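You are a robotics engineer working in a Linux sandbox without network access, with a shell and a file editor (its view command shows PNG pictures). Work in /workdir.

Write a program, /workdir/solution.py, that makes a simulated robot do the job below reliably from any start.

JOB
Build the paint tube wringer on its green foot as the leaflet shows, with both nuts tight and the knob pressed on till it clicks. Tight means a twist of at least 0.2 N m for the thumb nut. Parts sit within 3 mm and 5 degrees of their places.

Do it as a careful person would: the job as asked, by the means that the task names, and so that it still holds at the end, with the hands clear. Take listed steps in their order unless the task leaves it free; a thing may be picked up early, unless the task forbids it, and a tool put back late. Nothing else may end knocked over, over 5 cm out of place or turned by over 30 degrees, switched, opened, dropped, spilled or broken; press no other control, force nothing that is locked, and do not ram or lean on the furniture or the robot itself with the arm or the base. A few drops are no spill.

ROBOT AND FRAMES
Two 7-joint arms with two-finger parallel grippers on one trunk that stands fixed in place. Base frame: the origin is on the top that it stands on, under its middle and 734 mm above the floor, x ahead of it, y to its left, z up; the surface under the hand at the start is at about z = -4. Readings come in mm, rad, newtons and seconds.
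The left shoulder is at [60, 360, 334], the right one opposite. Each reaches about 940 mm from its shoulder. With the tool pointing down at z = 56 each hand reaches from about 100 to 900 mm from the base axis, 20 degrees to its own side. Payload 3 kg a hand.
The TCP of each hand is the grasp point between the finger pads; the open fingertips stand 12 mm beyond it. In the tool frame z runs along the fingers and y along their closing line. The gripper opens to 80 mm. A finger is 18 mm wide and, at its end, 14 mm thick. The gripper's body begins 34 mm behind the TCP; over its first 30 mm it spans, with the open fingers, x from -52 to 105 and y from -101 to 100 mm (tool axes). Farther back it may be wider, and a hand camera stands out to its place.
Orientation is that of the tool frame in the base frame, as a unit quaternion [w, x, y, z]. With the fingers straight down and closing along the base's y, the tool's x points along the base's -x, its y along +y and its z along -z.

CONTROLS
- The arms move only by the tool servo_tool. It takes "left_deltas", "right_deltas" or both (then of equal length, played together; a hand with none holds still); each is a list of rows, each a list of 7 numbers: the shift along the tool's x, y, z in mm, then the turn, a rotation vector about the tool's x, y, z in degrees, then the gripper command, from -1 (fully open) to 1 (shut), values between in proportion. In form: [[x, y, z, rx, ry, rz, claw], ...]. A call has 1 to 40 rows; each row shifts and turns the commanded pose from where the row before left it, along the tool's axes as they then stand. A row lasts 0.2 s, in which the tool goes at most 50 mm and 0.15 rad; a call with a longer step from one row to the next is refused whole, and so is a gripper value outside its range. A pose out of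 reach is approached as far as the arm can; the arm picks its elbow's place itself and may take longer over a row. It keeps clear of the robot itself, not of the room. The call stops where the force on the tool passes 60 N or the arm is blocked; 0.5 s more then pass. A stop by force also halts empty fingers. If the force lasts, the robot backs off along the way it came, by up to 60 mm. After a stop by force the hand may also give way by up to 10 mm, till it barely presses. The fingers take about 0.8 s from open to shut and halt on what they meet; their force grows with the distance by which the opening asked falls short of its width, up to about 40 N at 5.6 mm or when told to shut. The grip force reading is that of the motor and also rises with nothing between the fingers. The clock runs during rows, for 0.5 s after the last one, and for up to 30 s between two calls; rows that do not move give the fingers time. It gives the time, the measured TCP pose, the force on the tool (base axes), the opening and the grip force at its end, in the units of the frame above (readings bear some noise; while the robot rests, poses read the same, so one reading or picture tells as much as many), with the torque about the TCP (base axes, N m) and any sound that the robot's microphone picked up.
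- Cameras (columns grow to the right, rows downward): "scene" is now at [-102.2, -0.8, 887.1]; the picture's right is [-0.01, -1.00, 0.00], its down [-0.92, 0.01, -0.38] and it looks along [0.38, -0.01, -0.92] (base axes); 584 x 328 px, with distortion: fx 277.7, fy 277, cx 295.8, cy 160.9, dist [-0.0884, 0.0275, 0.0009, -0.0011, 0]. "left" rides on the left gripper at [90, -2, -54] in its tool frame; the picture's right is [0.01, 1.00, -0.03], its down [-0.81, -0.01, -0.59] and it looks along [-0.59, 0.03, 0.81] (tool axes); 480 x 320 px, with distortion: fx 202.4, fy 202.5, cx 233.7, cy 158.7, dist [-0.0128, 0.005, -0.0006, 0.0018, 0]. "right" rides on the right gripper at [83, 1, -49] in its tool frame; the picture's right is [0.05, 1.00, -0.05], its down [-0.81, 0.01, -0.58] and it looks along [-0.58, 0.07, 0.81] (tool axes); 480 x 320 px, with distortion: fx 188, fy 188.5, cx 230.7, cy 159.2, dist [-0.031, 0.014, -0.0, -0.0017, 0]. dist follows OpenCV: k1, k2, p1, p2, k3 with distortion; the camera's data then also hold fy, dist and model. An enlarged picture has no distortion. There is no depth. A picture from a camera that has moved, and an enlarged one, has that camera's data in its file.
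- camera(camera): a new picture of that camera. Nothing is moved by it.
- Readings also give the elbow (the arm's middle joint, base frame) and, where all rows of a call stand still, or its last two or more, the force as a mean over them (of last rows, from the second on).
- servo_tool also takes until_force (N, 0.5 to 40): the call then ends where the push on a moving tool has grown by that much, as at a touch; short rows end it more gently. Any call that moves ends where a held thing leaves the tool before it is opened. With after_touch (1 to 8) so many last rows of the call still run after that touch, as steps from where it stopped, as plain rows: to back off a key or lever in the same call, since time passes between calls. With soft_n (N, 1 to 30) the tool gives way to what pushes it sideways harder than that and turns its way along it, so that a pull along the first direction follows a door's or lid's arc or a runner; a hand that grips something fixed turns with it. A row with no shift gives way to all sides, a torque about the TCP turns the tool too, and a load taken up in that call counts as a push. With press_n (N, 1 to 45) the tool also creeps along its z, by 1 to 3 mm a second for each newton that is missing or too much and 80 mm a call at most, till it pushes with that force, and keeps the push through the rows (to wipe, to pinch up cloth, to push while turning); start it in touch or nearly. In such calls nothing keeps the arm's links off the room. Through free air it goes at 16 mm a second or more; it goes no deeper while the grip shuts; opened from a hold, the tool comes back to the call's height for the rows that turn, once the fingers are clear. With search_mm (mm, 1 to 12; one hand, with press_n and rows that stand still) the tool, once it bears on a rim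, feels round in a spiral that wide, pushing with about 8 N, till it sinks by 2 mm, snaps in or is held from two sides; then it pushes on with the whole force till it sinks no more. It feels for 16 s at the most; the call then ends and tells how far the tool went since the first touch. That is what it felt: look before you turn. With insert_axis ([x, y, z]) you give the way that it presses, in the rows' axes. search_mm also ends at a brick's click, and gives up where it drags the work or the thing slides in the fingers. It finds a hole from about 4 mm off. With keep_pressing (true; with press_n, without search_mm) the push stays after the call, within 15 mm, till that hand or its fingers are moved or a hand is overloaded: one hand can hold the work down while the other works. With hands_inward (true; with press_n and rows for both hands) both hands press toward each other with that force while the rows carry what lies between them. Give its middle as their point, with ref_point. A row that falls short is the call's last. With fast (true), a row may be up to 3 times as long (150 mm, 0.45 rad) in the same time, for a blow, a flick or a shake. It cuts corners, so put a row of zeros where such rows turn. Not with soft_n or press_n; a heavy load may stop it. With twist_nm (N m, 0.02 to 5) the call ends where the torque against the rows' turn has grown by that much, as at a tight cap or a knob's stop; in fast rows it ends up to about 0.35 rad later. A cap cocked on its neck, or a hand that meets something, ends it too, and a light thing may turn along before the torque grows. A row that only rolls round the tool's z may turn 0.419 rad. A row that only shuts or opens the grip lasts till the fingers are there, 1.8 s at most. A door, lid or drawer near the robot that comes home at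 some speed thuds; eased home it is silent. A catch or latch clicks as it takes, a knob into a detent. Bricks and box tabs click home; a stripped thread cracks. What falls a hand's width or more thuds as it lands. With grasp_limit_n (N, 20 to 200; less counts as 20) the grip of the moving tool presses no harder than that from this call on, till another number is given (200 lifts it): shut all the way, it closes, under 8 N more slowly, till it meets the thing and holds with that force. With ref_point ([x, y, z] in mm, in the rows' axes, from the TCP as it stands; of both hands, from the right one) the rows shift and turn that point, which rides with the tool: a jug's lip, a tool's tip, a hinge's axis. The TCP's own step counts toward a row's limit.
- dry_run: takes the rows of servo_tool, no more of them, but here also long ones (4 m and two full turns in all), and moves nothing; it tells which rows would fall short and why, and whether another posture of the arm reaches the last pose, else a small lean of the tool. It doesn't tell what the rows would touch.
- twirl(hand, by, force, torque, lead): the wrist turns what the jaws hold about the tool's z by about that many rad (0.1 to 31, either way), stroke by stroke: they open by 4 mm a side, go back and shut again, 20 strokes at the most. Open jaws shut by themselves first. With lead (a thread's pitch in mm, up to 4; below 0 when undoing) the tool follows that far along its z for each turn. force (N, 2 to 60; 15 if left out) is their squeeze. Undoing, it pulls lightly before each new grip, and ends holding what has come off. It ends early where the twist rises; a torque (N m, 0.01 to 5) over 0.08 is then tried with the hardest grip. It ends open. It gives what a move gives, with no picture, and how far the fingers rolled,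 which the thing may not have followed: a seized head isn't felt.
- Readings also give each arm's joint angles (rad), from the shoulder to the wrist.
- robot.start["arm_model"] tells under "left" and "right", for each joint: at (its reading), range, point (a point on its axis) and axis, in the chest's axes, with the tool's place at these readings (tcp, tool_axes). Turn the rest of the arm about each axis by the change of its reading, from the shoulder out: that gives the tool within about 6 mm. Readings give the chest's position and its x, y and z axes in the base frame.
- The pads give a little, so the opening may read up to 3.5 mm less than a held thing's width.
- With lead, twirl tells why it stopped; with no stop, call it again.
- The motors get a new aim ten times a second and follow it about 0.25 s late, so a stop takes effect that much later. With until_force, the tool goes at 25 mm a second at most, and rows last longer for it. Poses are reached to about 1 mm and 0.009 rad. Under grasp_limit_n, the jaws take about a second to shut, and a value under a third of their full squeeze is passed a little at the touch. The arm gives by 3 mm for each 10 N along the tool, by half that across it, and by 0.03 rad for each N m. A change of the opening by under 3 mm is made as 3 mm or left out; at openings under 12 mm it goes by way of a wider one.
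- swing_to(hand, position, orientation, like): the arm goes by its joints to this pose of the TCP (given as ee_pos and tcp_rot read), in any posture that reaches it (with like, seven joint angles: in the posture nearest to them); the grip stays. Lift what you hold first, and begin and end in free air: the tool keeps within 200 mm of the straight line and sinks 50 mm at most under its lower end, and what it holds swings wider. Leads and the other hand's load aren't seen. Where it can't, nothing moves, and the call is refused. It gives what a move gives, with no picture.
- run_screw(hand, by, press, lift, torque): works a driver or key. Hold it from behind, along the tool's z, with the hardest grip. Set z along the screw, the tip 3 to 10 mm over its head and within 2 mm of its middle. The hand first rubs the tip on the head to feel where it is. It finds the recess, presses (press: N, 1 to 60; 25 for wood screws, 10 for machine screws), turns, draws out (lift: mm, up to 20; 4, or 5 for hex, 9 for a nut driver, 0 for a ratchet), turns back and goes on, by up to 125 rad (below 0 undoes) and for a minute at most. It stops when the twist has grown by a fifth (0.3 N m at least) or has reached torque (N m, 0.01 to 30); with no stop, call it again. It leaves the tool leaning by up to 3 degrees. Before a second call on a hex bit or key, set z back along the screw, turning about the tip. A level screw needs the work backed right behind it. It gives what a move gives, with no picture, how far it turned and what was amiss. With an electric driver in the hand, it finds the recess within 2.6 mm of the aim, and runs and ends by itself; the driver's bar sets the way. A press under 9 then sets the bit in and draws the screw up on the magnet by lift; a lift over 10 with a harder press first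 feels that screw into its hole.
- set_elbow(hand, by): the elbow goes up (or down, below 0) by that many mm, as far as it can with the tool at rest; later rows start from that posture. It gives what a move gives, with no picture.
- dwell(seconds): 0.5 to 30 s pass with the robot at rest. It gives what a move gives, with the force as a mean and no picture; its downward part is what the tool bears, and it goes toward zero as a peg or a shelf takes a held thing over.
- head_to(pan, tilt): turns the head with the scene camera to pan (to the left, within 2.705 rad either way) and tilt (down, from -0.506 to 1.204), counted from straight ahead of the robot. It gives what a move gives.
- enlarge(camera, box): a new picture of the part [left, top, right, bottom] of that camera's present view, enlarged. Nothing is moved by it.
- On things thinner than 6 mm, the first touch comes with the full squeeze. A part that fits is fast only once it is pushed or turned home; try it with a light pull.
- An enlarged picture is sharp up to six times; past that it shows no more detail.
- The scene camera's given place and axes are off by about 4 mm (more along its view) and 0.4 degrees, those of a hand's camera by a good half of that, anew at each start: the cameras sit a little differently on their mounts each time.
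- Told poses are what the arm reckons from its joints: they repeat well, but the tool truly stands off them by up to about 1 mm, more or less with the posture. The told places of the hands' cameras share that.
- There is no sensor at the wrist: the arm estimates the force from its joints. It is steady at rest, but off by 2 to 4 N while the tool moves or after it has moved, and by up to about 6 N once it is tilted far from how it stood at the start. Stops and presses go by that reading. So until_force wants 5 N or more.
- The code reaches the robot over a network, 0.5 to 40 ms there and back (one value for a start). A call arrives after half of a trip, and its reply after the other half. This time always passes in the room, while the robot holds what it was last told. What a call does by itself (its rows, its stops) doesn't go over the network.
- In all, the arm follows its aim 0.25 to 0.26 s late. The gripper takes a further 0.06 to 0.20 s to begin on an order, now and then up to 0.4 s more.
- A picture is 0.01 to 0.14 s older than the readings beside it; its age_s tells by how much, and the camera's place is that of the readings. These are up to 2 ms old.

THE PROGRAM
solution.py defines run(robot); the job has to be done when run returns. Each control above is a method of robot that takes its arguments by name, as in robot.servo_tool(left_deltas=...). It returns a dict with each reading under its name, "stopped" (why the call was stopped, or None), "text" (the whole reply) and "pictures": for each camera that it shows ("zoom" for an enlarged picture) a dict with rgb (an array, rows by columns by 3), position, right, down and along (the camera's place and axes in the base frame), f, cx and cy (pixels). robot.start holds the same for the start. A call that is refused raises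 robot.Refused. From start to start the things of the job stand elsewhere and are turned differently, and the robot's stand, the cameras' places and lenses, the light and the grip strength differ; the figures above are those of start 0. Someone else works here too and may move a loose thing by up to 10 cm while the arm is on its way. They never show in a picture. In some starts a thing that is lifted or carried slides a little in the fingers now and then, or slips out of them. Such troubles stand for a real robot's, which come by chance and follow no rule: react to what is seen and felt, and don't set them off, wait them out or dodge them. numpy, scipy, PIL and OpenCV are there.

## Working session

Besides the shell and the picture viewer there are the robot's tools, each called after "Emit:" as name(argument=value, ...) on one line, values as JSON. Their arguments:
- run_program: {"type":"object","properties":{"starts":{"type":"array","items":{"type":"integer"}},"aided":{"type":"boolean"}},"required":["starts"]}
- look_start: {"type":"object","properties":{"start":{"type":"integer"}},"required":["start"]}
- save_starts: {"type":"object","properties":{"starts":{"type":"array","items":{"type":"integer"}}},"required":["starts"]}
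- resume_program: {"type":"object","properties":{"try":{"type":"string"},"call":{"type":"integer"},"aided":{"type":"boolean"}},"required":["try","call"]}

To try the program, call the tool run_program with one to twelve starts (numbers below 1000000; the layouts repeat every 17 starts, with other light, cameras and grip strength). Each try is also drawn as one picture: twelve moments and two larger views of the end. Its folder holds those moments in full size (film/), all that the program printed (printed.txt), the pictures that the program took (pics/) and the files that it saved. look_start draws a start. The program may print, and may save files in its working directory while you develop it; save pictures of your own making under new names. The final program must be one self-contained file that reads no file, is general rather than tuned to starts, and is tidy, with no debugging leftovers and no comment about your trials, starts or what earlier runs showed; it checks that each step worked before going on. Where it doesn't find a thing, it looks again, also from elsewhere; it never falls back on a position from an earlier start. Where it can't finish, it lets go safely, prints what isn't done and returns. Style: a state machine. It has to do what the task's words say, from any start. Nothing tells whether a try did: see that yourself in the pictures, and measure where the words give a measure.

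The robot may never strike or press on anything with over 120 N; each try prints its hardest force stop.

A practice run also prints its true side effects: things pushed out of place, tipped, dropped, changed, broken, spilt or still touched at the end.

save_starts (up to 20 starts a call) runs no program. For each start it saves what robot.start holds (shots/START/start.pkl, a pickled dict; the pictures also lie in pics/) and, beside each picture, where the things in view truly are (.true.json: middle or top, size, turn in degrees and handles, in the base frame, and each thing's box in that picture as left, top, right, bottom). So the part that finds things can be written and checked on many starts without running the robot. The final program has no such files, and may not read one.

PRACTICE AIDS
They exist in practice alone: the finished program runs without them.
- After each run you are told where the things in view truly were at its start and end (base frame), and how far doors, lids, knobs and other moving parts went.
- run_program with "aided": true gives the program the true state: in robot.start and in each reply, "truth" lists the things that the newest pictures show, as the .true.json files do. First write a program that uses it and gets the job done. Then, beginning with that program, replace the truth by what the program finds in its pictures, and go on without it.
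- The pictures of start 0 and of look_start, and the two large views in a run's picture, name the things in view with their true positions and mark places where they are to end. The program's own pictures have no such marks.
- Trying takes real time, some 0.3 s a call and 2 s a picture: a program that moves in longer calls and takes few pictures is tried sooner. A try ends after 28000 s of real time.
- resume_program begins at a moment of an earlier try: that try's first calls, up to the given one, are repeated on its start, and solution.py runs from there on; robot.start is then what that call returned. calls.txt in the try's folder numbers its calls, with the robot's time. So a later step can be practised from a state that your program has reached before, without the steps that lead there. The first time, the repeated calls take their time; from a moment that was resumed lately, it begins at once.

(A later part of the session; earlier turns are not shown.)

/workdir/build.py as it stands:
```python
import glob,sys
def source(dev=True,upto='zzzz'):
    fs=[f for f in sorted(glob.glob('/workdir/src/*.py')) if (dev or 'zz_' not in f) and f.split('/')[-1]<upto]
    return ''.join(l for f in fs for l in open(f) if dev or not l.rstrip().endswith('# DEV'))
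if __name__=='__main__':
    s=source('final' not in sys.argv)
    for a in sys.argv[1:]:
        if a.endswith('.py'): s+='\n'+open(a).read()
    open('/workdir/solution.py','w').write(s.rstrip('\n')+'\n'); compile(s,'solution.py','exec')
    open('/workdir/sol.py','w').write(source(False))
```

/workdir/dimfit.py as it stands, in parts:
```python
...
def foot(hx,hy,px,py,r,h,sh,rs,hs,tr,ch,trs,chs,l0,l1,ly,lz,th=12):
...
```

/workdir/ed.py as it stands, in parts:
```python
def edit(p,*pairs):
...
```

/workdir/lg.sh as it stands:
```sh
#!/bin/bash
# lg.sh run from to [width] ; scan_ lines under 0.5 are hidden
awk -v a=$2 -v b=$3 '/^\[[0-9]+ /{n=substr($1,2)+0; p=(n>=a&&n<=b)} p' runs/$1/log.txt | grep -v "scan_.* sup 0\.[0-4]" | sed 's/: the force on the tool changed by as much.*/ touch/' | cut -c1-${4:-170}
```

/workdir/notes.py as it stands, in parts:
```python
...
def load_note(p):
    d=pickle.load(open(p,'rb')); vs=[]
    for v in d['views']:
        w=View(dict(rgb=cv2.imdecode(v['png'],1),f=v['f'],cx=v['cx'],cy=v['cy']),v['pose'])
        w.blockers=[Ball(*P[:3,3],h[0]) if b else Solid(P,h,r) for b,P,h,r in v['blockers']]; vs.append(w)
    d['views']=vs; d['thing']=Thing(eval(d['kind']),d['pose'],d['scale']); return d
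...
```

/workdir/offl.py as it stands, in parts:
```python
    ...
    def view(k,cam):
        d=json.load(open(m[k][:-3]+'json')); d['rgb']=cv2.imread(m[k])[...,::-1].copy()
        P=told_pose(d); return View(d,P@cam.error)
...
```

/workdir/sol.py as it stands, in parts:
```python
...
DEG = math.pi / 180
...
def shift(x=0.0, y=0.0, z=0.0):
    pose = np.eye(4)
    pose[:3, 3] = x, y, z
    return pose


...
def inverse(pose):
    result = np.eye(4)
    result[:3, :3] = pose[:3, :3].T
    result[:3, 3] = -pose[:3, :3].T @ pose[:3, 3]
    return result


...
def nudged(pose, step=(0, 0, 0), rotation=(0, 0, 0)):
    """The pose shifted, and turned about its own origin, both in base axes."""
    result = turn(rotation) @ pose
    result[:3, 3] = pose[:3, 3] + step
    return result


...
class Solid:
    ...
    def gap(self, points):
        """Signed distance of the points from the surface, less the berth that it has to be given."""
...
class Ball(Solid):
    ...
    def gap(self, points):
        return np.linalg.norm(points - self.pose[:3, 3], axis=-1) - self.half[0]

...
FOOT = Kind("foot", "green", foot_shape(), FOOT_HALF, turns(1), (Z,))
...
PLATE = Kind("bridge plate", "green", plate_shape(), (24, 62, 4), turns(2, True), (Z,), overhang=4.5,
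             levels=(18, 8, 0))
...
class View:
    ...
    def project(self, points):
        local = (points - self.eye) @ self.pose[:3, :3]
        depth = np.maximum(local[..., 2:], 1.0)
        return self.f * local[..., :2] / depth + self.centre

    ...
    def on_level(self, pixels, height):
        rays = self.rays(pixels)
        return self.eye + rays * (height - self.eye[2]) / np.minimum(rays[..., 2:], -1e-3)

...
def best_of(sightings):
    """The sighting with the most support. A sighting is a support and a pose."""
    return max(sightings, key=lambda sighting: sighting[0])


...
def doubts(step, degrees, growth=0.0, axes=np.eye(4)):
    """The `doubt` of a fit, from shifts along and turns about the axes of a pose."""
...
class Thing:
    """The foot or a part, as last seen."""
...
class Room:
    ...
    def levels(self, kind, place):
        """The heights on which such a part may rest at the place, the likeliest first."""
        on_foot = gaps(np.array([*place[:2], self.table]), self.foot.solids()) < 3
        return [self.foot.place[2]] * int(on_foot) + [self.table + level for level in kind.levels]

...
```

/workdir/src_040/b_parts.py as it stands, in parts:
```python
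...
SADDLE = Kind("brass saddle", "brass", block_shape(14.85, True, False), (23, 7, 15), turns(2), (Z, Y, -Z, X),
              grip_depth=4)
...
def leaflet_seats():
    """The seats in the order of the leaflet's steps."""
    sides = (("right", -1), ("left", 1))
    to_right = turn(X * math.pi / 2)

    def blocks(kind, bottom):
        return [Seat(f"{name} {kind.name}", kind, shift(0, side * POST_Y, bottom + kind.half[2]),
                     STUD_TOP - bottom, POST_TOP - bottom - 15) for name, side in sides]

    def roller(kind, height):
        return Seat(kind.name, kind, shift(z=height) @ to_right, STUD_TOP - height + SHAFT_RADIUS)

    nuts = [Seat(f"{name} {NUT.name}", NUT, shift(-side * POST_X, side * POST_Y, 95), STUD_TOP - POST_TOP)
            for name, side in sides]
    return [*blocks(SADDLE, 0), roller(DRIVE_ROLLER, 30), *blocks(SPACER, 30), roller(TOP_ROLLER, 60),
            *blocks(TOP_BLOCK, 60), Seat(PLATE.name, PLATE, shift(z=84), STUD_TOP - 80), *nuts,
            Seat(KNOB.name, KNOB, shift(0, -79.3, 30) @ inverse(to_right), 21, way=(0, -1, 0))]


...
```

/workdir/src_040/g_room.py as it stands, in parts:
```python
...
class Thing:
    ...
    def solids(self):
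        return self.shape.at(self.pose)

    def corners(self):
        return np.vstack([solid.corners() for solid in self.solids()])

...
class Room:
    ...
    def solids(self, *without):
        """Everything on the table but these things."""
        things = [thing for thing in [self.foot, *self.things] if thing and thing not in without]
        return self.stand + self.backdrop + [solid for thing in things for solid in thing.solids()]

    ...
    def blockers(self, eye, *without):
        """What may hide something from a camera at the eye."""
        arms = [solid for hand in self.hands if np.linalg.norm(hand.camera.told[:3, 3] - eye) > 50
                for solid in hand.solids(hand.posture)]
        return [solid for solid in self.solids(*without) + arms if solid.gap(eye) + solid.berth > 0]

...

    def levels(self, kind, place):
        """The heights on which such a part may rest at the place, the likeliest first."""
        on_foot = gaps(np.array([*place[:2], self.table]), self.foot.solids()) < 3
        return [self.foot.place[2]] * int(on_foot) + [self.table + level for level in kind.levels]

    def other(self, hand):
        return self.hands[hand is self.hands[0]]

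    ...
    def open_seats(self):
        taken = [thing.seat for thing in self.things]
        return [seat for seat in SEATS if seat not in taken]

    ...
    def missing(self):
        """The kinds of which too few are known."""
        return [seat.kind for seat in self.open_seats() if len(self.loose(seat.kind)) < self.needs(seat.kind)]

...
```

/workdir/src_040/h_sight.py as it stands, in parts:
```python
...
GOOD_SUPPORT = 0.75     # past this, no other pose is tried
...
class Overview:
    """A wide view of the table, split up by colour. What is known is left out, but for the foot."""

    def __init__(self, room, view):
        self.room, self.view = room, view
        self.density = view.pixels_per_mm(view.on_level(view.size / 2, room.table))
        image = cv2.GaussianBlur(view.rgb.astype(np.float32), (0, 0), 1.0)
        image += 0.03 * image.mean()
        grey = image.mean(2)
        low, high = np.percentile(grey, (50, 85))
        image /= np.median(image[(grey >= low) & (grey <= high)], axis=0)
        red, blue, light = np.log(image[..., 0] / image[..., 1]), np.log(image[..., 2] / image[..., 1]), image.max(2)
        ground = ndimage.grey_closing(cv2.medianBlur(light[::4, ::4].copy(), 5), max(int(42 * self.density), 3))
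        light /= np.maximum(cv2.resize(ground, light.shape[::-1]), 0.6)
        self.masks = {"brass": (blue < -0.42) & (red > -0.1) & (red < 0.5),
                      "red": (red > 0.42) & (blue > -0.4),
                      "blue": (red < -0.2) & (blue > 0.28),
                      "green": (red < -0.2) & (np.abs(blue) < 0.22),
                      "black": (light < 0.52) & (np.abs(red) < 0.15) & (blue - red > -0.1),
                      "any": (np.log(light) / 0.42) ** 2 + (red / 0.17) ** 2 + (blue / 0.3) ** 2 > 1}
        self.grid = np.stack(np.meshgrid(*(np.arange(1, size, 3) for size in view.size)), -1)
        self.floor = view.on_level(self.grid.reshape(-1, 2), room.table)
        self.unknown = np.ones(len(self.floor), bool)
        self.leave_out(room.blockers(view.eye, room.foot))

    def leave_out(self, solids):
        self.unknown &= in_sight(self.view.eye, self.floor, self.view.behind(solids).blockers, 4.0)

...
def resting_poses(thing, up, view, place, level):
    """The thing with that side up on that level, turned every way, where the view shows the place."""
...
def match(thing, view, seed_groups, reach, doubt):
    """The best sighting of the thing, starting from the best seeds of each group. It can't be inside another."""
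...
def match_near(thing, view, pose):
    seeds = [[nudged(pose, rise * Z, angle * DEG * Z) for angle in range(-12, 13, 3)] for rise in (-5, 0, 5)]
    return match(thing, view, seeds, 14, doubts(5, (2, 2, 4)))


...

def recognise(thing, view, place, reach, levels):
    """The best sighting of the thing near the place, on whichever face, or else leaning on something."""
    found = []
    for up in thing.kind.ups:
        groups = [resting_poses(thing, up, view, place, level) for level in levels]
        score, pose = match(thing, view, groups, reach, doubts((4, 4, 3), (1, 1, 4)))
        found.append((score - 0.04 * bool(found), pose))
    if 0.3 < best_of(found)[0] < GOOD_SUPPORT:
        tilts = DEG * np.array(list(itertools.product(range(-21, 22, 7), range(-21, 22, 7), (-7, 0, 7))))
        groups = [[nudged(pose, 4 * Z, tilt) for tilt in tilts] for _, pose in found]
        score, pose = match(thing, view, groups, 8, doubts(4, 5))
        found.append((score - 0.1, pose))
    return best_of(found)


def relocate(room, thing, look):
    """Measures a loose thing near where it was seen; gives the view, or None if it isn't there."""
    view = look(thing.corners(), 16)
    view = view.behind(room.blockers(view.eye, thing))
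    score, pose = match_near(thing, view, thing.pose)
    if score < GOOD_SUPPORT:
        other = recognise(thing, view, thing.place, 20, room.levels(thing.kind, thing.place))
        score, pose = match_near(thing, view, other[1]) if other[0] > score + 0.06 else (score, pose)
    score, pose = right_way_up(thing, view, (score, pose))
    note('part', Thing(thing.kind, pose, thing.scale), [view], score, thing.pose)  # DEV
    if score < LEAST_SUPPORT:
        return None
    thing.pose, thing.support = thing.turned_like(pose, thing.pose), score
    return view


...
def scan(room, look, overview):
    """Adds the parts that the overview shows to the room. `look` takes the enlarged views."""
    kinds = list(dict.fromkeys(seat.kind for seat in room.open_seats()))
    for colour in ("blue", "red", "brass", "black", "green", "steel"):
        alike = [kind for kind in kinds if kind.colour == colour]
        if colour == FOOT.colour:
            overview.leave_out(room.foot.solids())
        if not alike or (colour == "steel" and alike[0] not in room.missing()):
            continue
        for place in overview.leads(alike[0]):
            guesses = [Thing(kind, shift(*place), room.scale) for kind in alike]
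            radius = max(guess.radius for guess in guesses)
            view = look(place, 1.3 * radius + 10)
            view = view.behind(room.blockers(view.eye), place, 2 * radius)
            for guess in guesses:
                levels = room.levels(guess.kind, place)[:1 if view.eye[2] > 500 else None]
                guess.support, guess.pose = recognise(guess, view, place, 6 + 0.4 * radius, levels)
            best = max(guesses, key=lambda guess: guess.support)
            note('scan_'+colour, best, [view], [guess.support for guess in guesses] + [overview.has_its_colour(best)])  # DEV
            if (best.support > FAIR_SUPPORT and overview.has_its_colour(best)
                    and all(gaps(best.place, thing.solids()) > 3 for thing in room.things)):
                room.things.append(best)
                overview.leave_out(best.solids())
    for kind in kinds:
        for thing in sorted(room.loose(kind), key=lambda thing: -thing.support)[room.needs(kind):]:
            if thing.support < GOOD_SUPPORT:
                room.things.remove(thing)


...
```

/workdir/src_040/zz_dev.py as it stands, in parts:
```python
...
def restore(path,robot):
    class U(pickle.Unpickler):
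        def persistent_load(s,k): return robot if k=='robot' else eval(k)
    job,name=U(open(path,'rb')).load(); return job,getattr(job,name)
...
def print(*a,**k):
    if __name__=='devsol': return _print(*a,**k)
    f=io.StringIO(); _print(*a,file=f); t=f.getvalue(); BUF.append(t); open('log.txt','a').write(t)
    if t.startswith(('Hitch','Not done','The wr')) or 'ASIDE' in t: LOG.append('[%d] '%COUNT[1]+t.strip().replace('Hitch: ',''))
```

View /tmp/s.png

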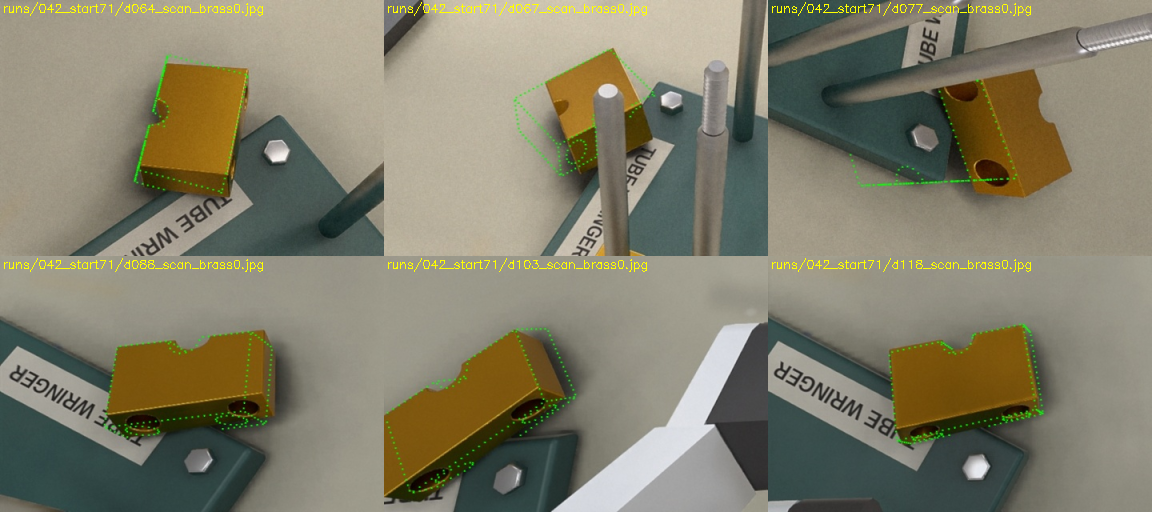

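```bash
cd /workdir; cat notes.py; cat > /tmp/e.py <<'E'
from ed import *
edit('b_parts.py',("shift(0, -79.3, 30) @ inverse(to_right), 21,","shift(0, -80.3, 30) @ inverse(to_right), 20,"))
edit('h_sight.py',
(('def recognise(','\n\ndef relocate'),
'''def recognise(thing, view, place, reach, levels, thorough=False):
    """The best sighting of the thing near the place, on whichever face, or else leaning on something."""
    found = []
    for up in thing.kind.ups:
        groups = [resting_poses(thing, up, view, place, level) for level in levels]
        score, pose = match(thing, view, groups, reach, doubts((4, 4, 3), (1, 1, 4)))
        found.append((score - 0.04 * bool(found), pose))
    for step in (7, 12) if thorough else (7,):
        if (0.15 if thorough else 0.3) < best_of(found)[0] < GOOD_SUPPORT:
            tilts = step * DEG * np.array(list(itertools.product(range(-3, 4), range(-3, 4), (-1, 0, 1))))
            groups = [[nudged(pose, 4 * Z, tilt) for tilt in tilts] for _, pose in found]
            score, pose = match(thing, view, groups, 8, doubts(4, 5))
            score, pose = best_of([(score, pose), match_near(thing, view, pose)])
            found.append((score - 0.1, pose))
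    return best_of(found)
'''))
E
python3 - < /tmp/e.py; cat > /tmp/a.py <<'E'
from notes import *
import glob
R='runs/042_start71/'
job,_=restore(R+'job0206.pkl',None); room=job.room
for n in (57,59,61,64,66,67,70,72,73,76,77,79,80,83,84,87,88,94,103,107,118,119):
    d=load_note(R+'n%03d.pkl'%n); v=d['views'][0]; place=v.on_level(v.size/2,room.table+12); out=[]
    for th in (False,True):
        t=Thing(SADDLE,np.eye(4),room.scale); t0=time.time()
        s,p=recognise(t,v,place,6+.4*t.radius,room.levels(SADDLE,place),th); out.append('%.2f %s %.1fs'%(s,p[:3,3].round(),time.time()-t0))
    print(n,*out)
E
python3 - < /tmp/a.py
```

```text
from dev import *
import dev, pickle, glob
def load_note(p):
    d=pickle.load(open(p,'rb')); vs=[]
    for v in d['views']:
        w=View(dict(rgb=cv2.imdecode(v['png'],1),f=v['f'],cx=v['cx'],cy=v['cy']),v['pose'])
        w.blockers=[Ball(*P[:3,3],h[0]) if b else Solid(P,h,r) for b,P,h,r in v['blockers']]; vs.append(w)
    d['views']=vs; d['thing']=Thing(eval(d['kind']),d['pose'],d['scale']); return d
def draw(view,shape=None,pose=None,k=2):
    im=np.uint8(np.clip(view.rgb[...,::-1]*max(1,110/view.rgb.mean()),0,255)); im=cv2.resize(im,None,fx=k,fy=k,interpolation=cv2.INTER_CUBIC)
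    if shape is not None:
        _,px,n=view.trace(shape,pose)
        if len(px):
            near=max(0.9,0.25*view.pixels_per_mm(pose[:3,3])); o,s=view.edges_across(px,n,math.ceil(near)); g=np.minimum(2*(s*(abs(o)<near)).max(1),1)
            for u,gg in zip(px,g): cv2.circle(im,tuple(np.round(((u+.5)*k-.5)*8).astype(int).tolist()),int(5*k),(0,255,0) if gg>.5 else (0,0,255),-1,cv2.LINE_AA,3)
    return im
def sheet(ims,cols,out='/tmp/s.png'):
    h=max(i.shape[0] for i in ims); w=max(i.shape[1] for i in ims); S=np.zeros((h*math.ceil(len(ims)/cols),w*cols,3),np.uint8)
    for k,i in enumerate(ims): S[k//cols*h:k//cols*h+i.shape[0],k%cols*w:k%cols*w+i.shape[1]]=i
    cv2.imwrite(out,S)
57 0.23 [ 264. -294.   -2.] 0.4s 0.76 [ 268. -292.    9.] 1.0s
59 0.20 [ 288. -309.   17.] 0.4s 0.73 [ 269. -292.   10.] 1.7s
61 0.17 [ 300. -301.   19.] 0.4s 0.64 [ 268. -291.   10.] 1.8s
64 0.24 [ 271. -295.    9.] 0.4s 0.59 [ 269. -292.   10.] 1.6s
66 0.78 [ 271. -290.   10.] 0.9s 0.78 [ 271. -290.   10.] 0.9s
67 0.25 [ 284. -321.   17.] 0.5s 0.25 [ 290. -329.   29.] 1.8s
70 0.18 [ 278. -303.   12.] 0.4s 0.54 [ 268. -290.    8.] 1.7s
72 0.17 [ 293. -278.   18.] 0.5s 0.24 [ 288. -295.   17.] 1.8s
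73 0.22 [ 276. -289.   12.] 0.5s 0.69 [ 269. -291.    9.] 1.8s
76 0.28 [ 274. -294.   25.] 0.4s 0.64 [ 269. -291.    9.] 1.7s
77 0.28 [ 304. -261.   21.] 0.6s 0.64 [ 271. -290.   11.] 1.8s
79 0.25 [ 306. -265.   19.] 0.4s 0.80 [ 271. -291.    9.] 0.9s
80 0.16 [ 280. -305.   26.] 0.4s 0.67 [ 268. -291.   11.] 1.7s
83 0.23 [ 304. -257.   27.] 0.4s 0.73 [ 271. -290.   10.] 1.6s
84 0.27 [ 269. -295.   13.] 0.4s 0.71 [ 269. -291.    9.] 1.6s
87 0.28 [ 295. -268.   19.] 0.4s 0.73 [ 270. -290.   10.] 1.6s
88 0.23 [ 290. -292.   19.] 0.4s 0.56 [ 271. -291.   10.] 1.5s
94 0.26 [ 285. -308.   25.] 0.5s 0.61 [ 268. -291.   10.] 1.8s
103 0.16 [ 269. -251.   18.] 0.4s 0.25 [ 260. -269.   20.] 1.6s
107 0.27 [ 273. -304.   28.] 0.5s 0.49 [ 270. -291.    8.] 1.8s
118 0.67 [ 271. -291.   10.] 0.9s 0.67 [ 271. -291.   10.] 1.6s
119 0.14 [ 273. -257.    9.] 0.4s 0.14 [ 273. -257.    9.] 0.4s
```

```bash
cd /workdir; cat > /tmp/e.py <<'E'
from ed import *
edit('g_room.py',
(('    def levels(','\n    def other('),
'''    def levels(self, kind, view, place):
        """The heights on which such a part may rest where the view shows the place, the likeliest first."""
        decks = [thing.solids()[0] for thing in [*self.things, self.foot] if thing.kind in {PLATE, FOOT} - {kind}]
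        tops = [deck.corners()[:, 2].max() for deck in decks]
        return ([top for deck, top in zip(decks, tops) if deck.gap(view.on_level(view.project(place), top + 5)) < 6]
                + [self.table + level for level in kind.levels])
'''))
edit('h_sight.py',
('''split up by colour. What is known is left out, but for the foot."""''','''split up by colour. What is known can be left out of it."""'''),
("self.leave_out(room.blockers(view.eye, room.foot))","self.leave_out(room.blockers(view.eye, room.foot, *room.things))"),
("room.levels(thing.kind, thing.place))","room.levels(thing.kind, view, thing.place))"),
(('    """Adds the parts that the overview','        for place in overview.leads'),
'''    """Adds the parts that the overview shows to the room. `look` takes the enlarged views.

    A missing part is also looked for on top of the things of other colours.
    """
    kinds, from_head = list(dict.fromkeys(seat.kind for seat in room.open_seats())), overview.view.eye[2] > 500
    known, wanted = {room.foot, *room.things}, {kind.colour for kind in room.missing()} - {"steel"}
    for colour in sorted(("blue", "red", "brass", "black", "green", "steel"), key=lambda name: name not in wanted):
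        for thing in [thing for thing in known if thing.kind.colour == colour or colour not in wanted]:
            overview.leave_out(thing.solids())
            known.remove(thing)
        alike = [kind for kind in kinds if kind.colour == colour]
        if not alike or (colour == "steel" and alike[0] not in room.missing()):
            continue
'''),
('''                levels = room.levels(guess.kind, place)[:1 if view.eye[2] > 500 else None]
                guess.support, guess.pose = recognise(guess, view, place, 6 + 0.4 * radius, levels)
''','''                levels = room.levels(guess.kind, view, place)[:1 if from_head else None]
                thorough = guess.kind in room.missing() and not from_head
                guess.support, guess.pose = recognise(guess, view, place, 6 + 0.4 * radius, levels, thorough)
'''))
E
python3 - < /tmp/e.py; cat offl.py; ./lg.sh 042_start71 1070 1100 150; ./rs.sh 042_start71 1082
```

```text
# views from a run's pics (by call number), using a job pickle of the same start for the camera errors
import glob,json
from notes import *
def views_of(run,job):
    run='/workdir/runs/'+run
    c=[int(l.split()[0]) for l in open(run+'/calls.txt') if 'enlarge' in l]
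    p=sorted(glob.glob(run+'/pics/*_zoom.png'),key=lambda s:int(s.split('/')[-1].split('_')[0])); m=dict(zip(c,p))
    def view(k,cam):
        d=json.load(open(m[k][:-3]+'json')); d['rgb']=cv2.imread(m[k])[...,::-1].copy()
        P=told_pose(d); return View(d,P@cam.error)
    return view
[1070 2140s] grasp
   287 near thumb nut d [-0.1  0.1  0.4] [ 0.1  0.1 -0.5] sup 0.91/70 
[1076 2146s] carry
   288 held thumb nut d [ 0.2  0.  -0.4] [-0.1 -0.3 -0.1] sup 0.89/63 -0.027
   DROP thumb nut [ 15. -29. 159.]
Hitch: the thumb nut slipped out of the fingers.
[1082 2151s] recover
[1084 2152s] survey
[1091 2156s] search
   290 scan_black knob [ 388.8 -383.4   21.5] [ 72.  -66.2  73.3] sup 0.52/138 [0.41 0.  ]
   329 scan_black knob [254.5 217.3  22.2] [ -9.3 -89.7  -9.3] sup 0.51/128 [0.51 0.  ]
   342 scan_black knob [248.8 219.2   9.6] [170.2  10.1   8.8] sup 0.53/122 [0.43 0.  ]
Hitch: no thumb nut is to be found.
call 1077
```

```bash
cd /workdir; ls; wc -l src/*.py; tail -30 solution.py
```

```text
__pycache__
build.py
data.py
dev.py
dimfit.py
drop.py
ed.py
footba.pkl
hit.py
lg.sh
lib0.py
mont.py
notes.py
offl.py
pc.py
pics
plantest.py
rs.sh
runs
scales.pkl
shots
sighttest.py
sol.py
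solution.py
src
src_030
src_032
src_036
src_037
src_040
src_old
start0
t1.py
t2.py
t3.py
t4.py
t5.py
t6.py
t7.py
t8.py
t9.py
world.py
   241 src/a_geom.py
   197 src/b_parts.py
   197 src/c_vision.py
   105 src/e_arm.py
   169 src/f_robot.py
   140 src/g_room.py
   258 src/h_sight.py
   388 src/i_plan.py
   724 src/k_job.py
    65 src/zz_dev.py
  2484 total
            if getattr(o,'__qualname__','').startswith('Planner.'): return o.__qualname__
            if isinstance(o,type) and globals().get(o.__name__) is o: return o.__name__
    P(open('job%04d.pkl'%COUNT[1],'wb')).dump((job,state.__name__))
def restore(path,robot):
    class U(pickle.Unpickler):
        def persistent_load(s,k): return robot if k=='robot' else eval(k)
    job,name=U(open(path,'rb')).load(); return job,getattr(job,name)
def trace(job,state):
    n=state.__name__
    print('[%d %.0fs] %s'%(COUNT[1],time.time()-T0,n),*([job.seat.name if job.seat else 'ASIDE '+job.thing.kind.name,job.thing.place.round(),job.plan.hand.name,'cost %.1f lean %.0f'%(job.plan.cost,lean_of(job.plan.reach.pose)/DEG)] if n=='approach' else []),flush=True)
    if n in('choose','align','tighten','survey','recover','check'):
        v=job.first_view; job.first_view=None; save(job,state); job.first_view=v
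T0=time.time()
def run(robot):
    rb=Proxy(robot)
    if 'RESUME' in globals():
        job,state=restore(RESUME,rb); COUNT[1]=int(RESUME[-8:-4])
    else: job=Job(rb); state=job.prepare
    try: job.run(state)
    except Exception:
        import traceback; traceback.print_exc(file=sys.stdout); LOG.append('CRASH '+traceback.format_exc()[-500:])
    open('log.txt','w').write(''.join(BUF)); _print('%.0fs %d calls;'%(time.time()-T0,COUNT[1]),' | '.join('%s x%d'%(g[0],len(g)) if len(g)>1 else g[0] for g in (list(g) for _,g in itertools.groupby(LOG,lambda l:l.split('] ')[-1])))[-900:])
import builtins,io
_print=builtins.print; BUF=[]; LOG=[]
def print(*a,**k):
    if __name__=='devsol': return _print(*a,**k)
    f=io.StringIO(); _print(*a,file=f); t=f.getvalue(); BUF.append(t); open('log.txt','a').write(t)
    if t.startswith(('Hitch','Not done','The wr')) or 'ASIDE' in t: LOG.append('[%d] '%COUNT[1]+t.strip().replace('Hitch: ',''))

RESUME='/workdir/runs/042_start71/job1082.pkl'
```

Emit:
resume_program(try="042_start71", call=1077)

```text
start 71: the program ran to its end; ended at 3299 s after 749 calls; force stops 6, the hardest at 92 N; side effects: none; picture: runs/044_start71/film.png
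truly, at the start (base frame, mm): brass saddle middle [276.0, -212.0, 10.0], turned 147.0 degrees; brass saddle middle [147.0, -75.0, 10.0], turned -119.0 degrees; spacer block middle [429.0, -281.0, 10.0], turned -110.0 degrees; top block middle [520.0, -482.0, 4.0], turned 13.0 degrees; top block middle [184.0, -32.0, 4.0], turned 106.0 degrees; drive roller middle [397.0, -143.0, 17.0], turned 37.0 degrees; top roller middle [455.0, -146.0, 17.0], turned 165.0 degrees; bridge plate middle [432.0, -499.0, 15.0], turned 98.0 degrees; thumb nut middle [533.0, -705.0, 1.0], turned 159.0 degrees; thumb nut middle [338.0, -460.0, 9.0], turned 98.0 degrees; winding knob middle [342.0, -593.0, 23.0], turned -20.0 degrees; leaflet middle [628.0, -259.0, 118.0], turned -85.0 degrees; roller board middle [428.0, -139.0, 0.0], turned -105.0 degrees; bridge board middle [370.0, -522.0, 2.0], turned -110.0 degrees; head rail middle [408.0, 247.0, 0.0], turned 45.0 degrees
truly, at the end (base frame, mm): brass saddle middle [349.0, -378.0, 22.0], turned 94.0 degrees; brass saddle middle [525.0, -129.0, 10.0], turned 4.0 degrees; spacer block middle [341.0, -268.0, 37.0], turned -86.0 degrees; spacer block middle [349.0, -378.0, 56.0], turned 94.0 degrees; top block middle [288.0, -437.0, 1.0], turned 74.0 degrees; top block middle [349.0, -378.0, 83.0], turned 94.0 degrees; drive roller middle [346.0, -336.0, 32.0], turned -162.0 degrees; top roller middle [344.0, -321.0, 63.0], turned -135.0 degrees; bridge plate middle [345.0, -323.0, 90.0], turned -86.0 degrees; thumb nut middle [325.0, -270.0, 107.0], turned 111.0 degrees; thumb nut middle [236.0, -216.0, 7.0], turned 17.0 degrees; winding knob middle [351.0, -408.0, 44.0], turned -38.0 degrees; easel base middle [292.0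, 656.0, 11.0], turned -86.0 degrees
3159s 1831 calls; ] approach ASIDE thumb nut [ 488. -364.    2.] right cost 52.1 lean 15 | [1112] the thumb nut slipped out of the fingers. | [1124] [1124 921s] approach ASIDE thumb nut [ 511. -390.    0.] right cost 34.7 lean 21 | [1168] the fingers did not come round the thumb nut. | [1170] [1170 1122s] approach ASIDE thumb nut [ 282. -140.    7.] left cost 5.8 lean 38 | [1260] the knob did not click home. x4 | [1296] the knob has to be taken anew. | [1334] the knob did not click home. x4 | [1370] the knob has to be taken anew. | [1409] the knob did not click home. x4 | [1445] the knob has to be taken anew. | [1480] the knob did not click home. x2 | [1521] the knob is not fast in its place. | [1598] the knob needs another grasp. | [1603] no hand can get at the knob. | [1608] the knob needs another grasp. | [1613] no hand can get at the knob. | [1827] the knob is not where it was. | [1831] Not done: knob
```

View /workdir/runs/044_start71/film.png

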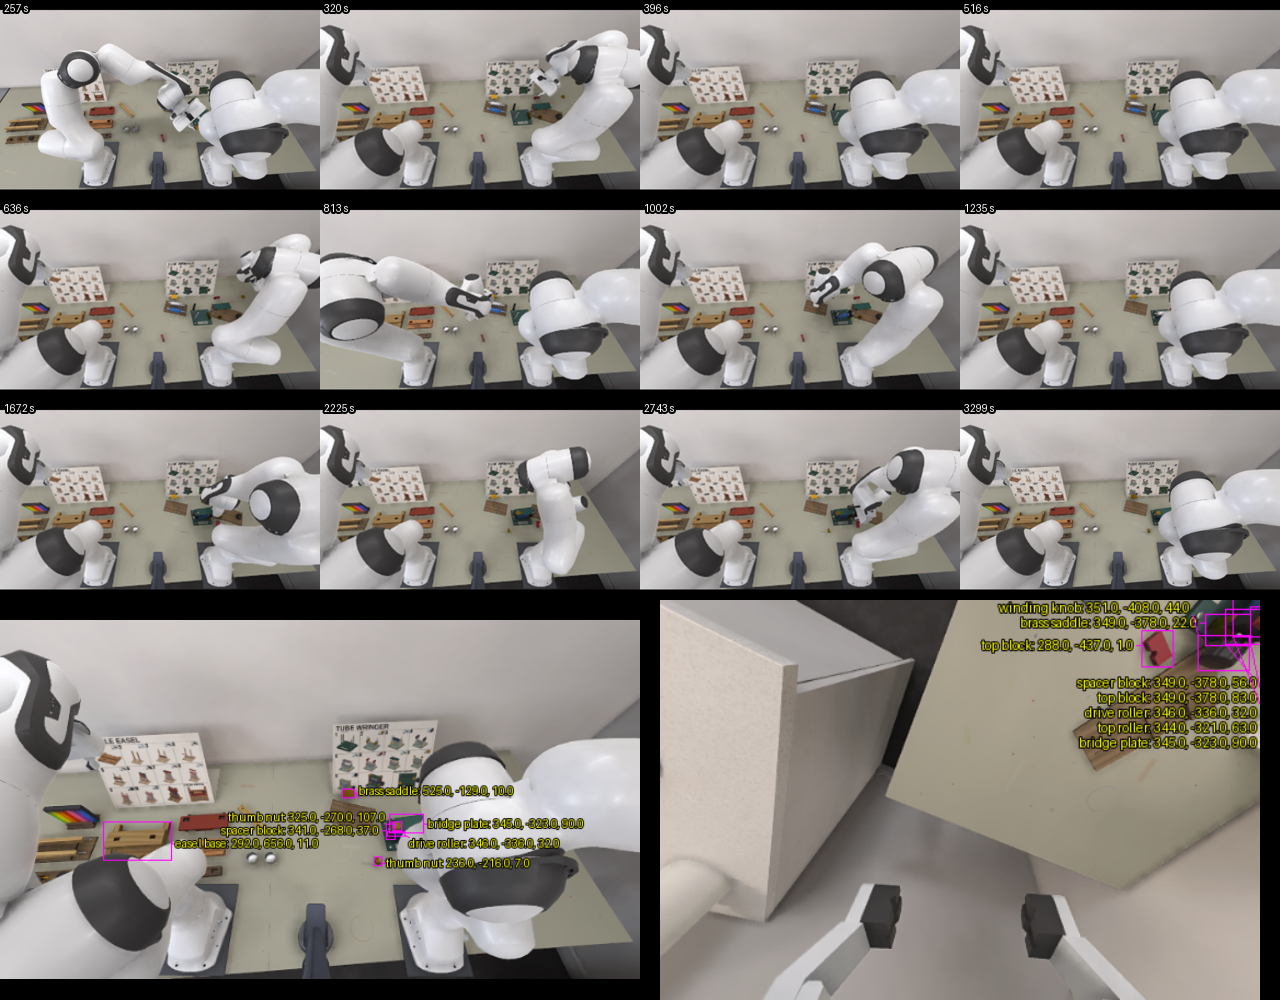

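```bash
cd /workdir; head -c 6000 runs/044_start71/log.txt; ls runs/042_start71 | grep -v -E '^(n|d|job)[0-9]'; cat runs/042_start71/printed.txt | tail -5
```

```text
[1082 841s] recover
[1084 842s] survey
   001 scan_brass thumb nut [ 487.2 -369.9    0.7] [179.   17.6   0.1] sup 0.87/95 [0.83 1.  ]
   002 scan_brass thumb nut [ 521.1 -120.9    0.1] [-0.1 -0.1 20. ] sup 0.27/73 [0.27 1.  ]
   003 scan_brass thumb nut [ 336.4 -282.6  106.4] [-0.5 -0.1 -0.6] sup 0.76/43 [0.64 1.  ]
   004 scan_black knob [ 271.8 -857.    25.3] [ 98.8 -53.4 137.3] sup 0.54/85 [0.34 1.  ]
   005 scan_black knob [ 190.5 -845.4   22.1] [ 41.8 -83.   41.7] sup 0.26/121 [0.24 1.  ]
[1095 850s] choose
[1095 862s] approach ASIDE thumb nut [ 487. -370.    1.] right cost 51.2 lean 0
[1098 870s] inspect
   006 part thumb nut d [0.4 6.4 0.9] [0.1 0.1 8.3] sup 0.94/94 0.943
Hitch: the thumb nut needs another grasp.
[1100 871s] recover
[1101 872s] choose
[1101 884s] approach ASIDE thumb nut [ 488. -364.    2.] right cost 52.1 lean 15
[1103 891s] inspect
   007 part thumb nut d [-0.3  0.1  0.2] [-0.   0.1  0.4] sup 0.81/87 0.806
[1105 893s] grasp
   008 near thumb nut d [ 0.  0. -0.] [-0.1 -0.1 -0.8] sup 0.91/88 
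   STOP servo_tool stopped in row 5 (right hand): the held thing left the tool; the commanded pose is now the measured one
[1112 899s] carry
Hitch: the thumb nut slipped out of the fingers.
[1112 899s] recover
[1114 900s] survey
   009 scan_brass thumb nut [ 521.  -121.     0.1] [-0.1 -0.  10.4] sup 0.26/72 [0.26 1.  ]
   010 scan_brass thumb nut [ 333.9 -282.1  110.7] [-8.3  3.8  9.1] sup 0.86/47 [0.64 1.  ]
   011 scan_brass thumb nut [ 511.4 -389.6    0.3] [-177.2  -30.7   -0. ] sup 0.82/85 [0.74 1.  ]
   012 scan_black knob [ 176.3 -848.4   21.3] [ 20.4 -88.5  20.4] sup 0.12/130 [0.12 1.  ]
[1124 908s] choose
[1124 921s] approach ASIDE thumb nut [ 511. -390.    0.] right cost 34.7 lean 21
[1127 930s] inspect
   013 part thumb nut d [-0.2  6.4  1.7] [-0.3  0.2 -3.6] sup 0.82/90 0.814
[1129 931s] grasp
   014 near thumb nut d [ 0.2  0.2 -0.2] [-0.  -0.2 -1.1] sup 0.87/82 
[1136 937s] carry
   015 held thumb nut d [-0.6  0.1 -0. ] [ 0.   0.  -0.1] sup 0.79/69 -1.227
[1140 946s] set_down
   016 held thumb nut d [-0.   0.3 -0.4] [-0.1  0.1  0.1] sup 0.81/69 -1.227
   STOP servo_tool stopped in row 7 (right hand): the force on the tool changed by as much as was asked; the commanded pose now lies on the row's line, as far along as the tool got
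   017 part thumb nut d [ 2.2  2.9 -1.2] [ 0.1 13.8 -1.2] sup 0.47/81 0.392
[1146 954s] choose
[1146 954s] survey
   018 scan_brass thumb nut [ 282.  -143.7    7.1] [ -1.2 -89.8  -1.1] sup 0.82/83 [0.77 1.  ]
   019 scan_brass thumb nut [ 521.2 -120.9    0.1] [-0.1 -0.1 20. ] sup 0.29/73 [0.29 1.  ]
   020 scan_brass thumb nut [ 334.4 -282.8  109.9] [-9.5  3.  17.6] sup 0.88/44 [0.64 1.  ]
   021 scan_black knob [ 269.2 -855.3   22.9] [101.8 -40.7 101.8] sup 0.30/84 [0.25 1.  ]
   022 scan_black knob [ 197.3 -851.9   21.9] [ 90.4 -52.7  90.3] sup 0.29/120 [0.28 1.  ]
[1158 963s] choose
[1158 1072s] approach left thumb nut [ 282. -144.    7.] right cost 9.8 lean 15
[1162 1089s] inspect
   023 part thumb nut d [-0.1  4.1  0.8] [-4.3 -0.1  0.7] sup 0.93/71 0.932
[1164 1090s] grasp
   024 near thumb nut d [ 0.5  0.  -0.8] [-1.3  0.3 -0.1] sup 0.93/71 
   STOP servo_tool stopped in row 5 (right hand): the force on the tool changed by as much as was asked; the commanded pose now lies on the row's line, as far along as the tool got
Hitch: the fingers did not come round the thumb nut.
[1168 1093s] recover
[1170 1094s] choose
[1170 1122s] approach ASIDE thumb nut [ 282. -140.    7.] left cost 5.8 lean 38
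[1179 1146s] inspect
   025 part thumb nut d [-1.3 -0.2  0.6] [-0.1  0.2 -0.1] sup 0.75/53 0.611
[1181 1147s] grasp
   026 near thumb nut d [ 0.2 -0.4 -0.9] [-0.3 -0.6 -0. ] sup 0.79/88 
[1187 1153s] carry
   027 held thumb nut d [0.4 0.1 0.9] [-0.3  0.3  0.1] sup 0.89/72 -1.527
[1190 1158s] set_down
   028 held thumb nut d [-0.2  0.  -0.1] [-0.1  0.   0.2] sup 0.89/72 -1.527
   STOP servo_tool stopped in row 7 (left hand): the force on the tool changed by as much as was asked; the commanded pose now lies on the row's line, as far along as the tool got
   029 part thumb nut d [ 1.7  0.4 -3.4] [-0.4 35.4  1.8] sup 0.97/71 0.972
[1196 1164s] choose
[1196 1165s] approach left thumb nut [227. -82.   2.] left cost 5.0 lean 0
[1198 1167s] inspect
   030 part thumb nut d [ 0.3 -0.8 -0.2] [-0.1  0.1 -1. ] sup 0.94/70 0.942
[1200 1168s] grasp
   031 near thumb nut d [0.2 0.1 0.1] [-0.1 -0.2  0.7] sup 0.90/70 
[1206 1174s] carry
   032 held thumb nut d [-0.2  0.5 -0.3] [-0.   0.1  0.1] sup 0.94/55 -1.027
[1209 1178s] align
   033 held thumb nut d [-0.3  0.1  0.3] [0.2 0.1 0.1] sup 0.90/57 -1.027
   034 foot foot d [-1.  -1.4  0.9] [-0.1  0.2 -0.3] sup 0.83/354 0.79/209 0.82
[1214 1181s] start_nut
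   STOP servo_tool stopped in row 13 (left hand): the force on the tool changed by as much as was asked; the commanded pose now lies on the row's line, as far along as the tool got
   advanced 6.7 [ 0.  -1.1 -0.5]
   035 held thumb nut d [-0.4  0.7 -0.3] [-0.2  0.   1. ] sup 0.94/55 -1.827
[1218 1186s] tighten
   036 foot foot d [-0.7 -1.6  0.8] [-0.1  0.1 -0.2] sup 0.86/283 0.85/156 0.86
   twirl ['fingers rolled: 19.548'] 42.2
   at [ 0.15  0.76 -2.32] [ -0.29   0.68 139.36]
   STOP twirl the twist at the wrist rose to the torque asked for
   twirl ['fingers rolled: 14.19'] 40.5
   at [-0.45  0.16 -1.42] [ -0.6   -0.69 141.58]
[1229 1313s] check
   037 foot foot d [-1.5 -0.6  0.4] [ 0.1  0.1 -0.1] sup 0.76/258 0.70/74 0.749
   038 check thumb nut d [0.1 0.  0.8] [0.2 0.3 0.4] sup 0.85/71 
[1233 1315s] accept
[1233 1315s] choose
[1233 1315s] approach knob [ 343. -593.   23.] right cost 4.9 lean 16
[1240 1322s] inspect
   039 part knob d [-0.9  0.2  0.5] [-0.3  0.1 -0.6] sup 0.87/179 0.829
[1242 1323s] grasp
   040 near knob d [ 0.1 -0.2 -1. ] [ 0.5 -0.2  0.1] sup 0.84/174 
[1248 1329s] carry
   041 held knob d [-0.6  0.7  1. ] [-0.1  0.   0.2] sup 0.85/161 -0.302
[1253 1339s] align
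   042 held knob d [0.  0.4 0.2] [-0.1 -0.  -0.3] sup 0.78/161 -0.302
   043 foot focalls.txt
film
film.png
log.txt
pics
printed.txt
solution.py
2958s 2057 calls; 17] DROP | [120] the brass saddle slipped out of the fingers. | [137] the brass saddle needs another grasp. | [151] the arm did not go the planned way. | [205] the left brass saddle is not fast in its place. | [530] no brass saddle is to be found. | [565] [565 1083s] approach ASIDE brass saddle [ 271. -291.   10.] left cost 29.4 lean 13 | [690] the right spacer block is not fast in its place. | [773] DROP | [776] the top block slipped out of the fingers. | [895] the left top block is not fast in its place. | [896] [896 1712s] approach ASIDE top block [ 341. -267.   86.] right cost 31.7 lean 44 | [917] [917 1783s] approach ASIDE top block [ 459. -317.    2.] right cost 27.2 lean 15 | [1008] DROP | [1011] the thumb nut slipped out of the fingers. | [1079] DROP | [1082] the thumb nut slipped out of the fingers. | [1330] no thumb nut is to be found. x4 | [2057] Not done: left thumb nut, knob
```

```bash
cd /workdir; cp -r src src_044; python3 build.py; tail -3 solution.py; rm -rf runs/044_start71/*.pkl; df -h /workdir | tail -1
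```

```text
    if __name__=='devsol': return _print(*a,**k)
    f=io.StringIO(); _print(*a,file=f); t=f.getvalue(); BUF.append(t); open('log.txt','a').write(t)
    if t.startswith(('Hitch','Not done','The wr')) or 'ASIDE' in t: LOG.append('[%d] '%COUNT[1]+t.strip().replace('Hitch: ',''))
/dev/vda        252G   11G   71G  14% /
```

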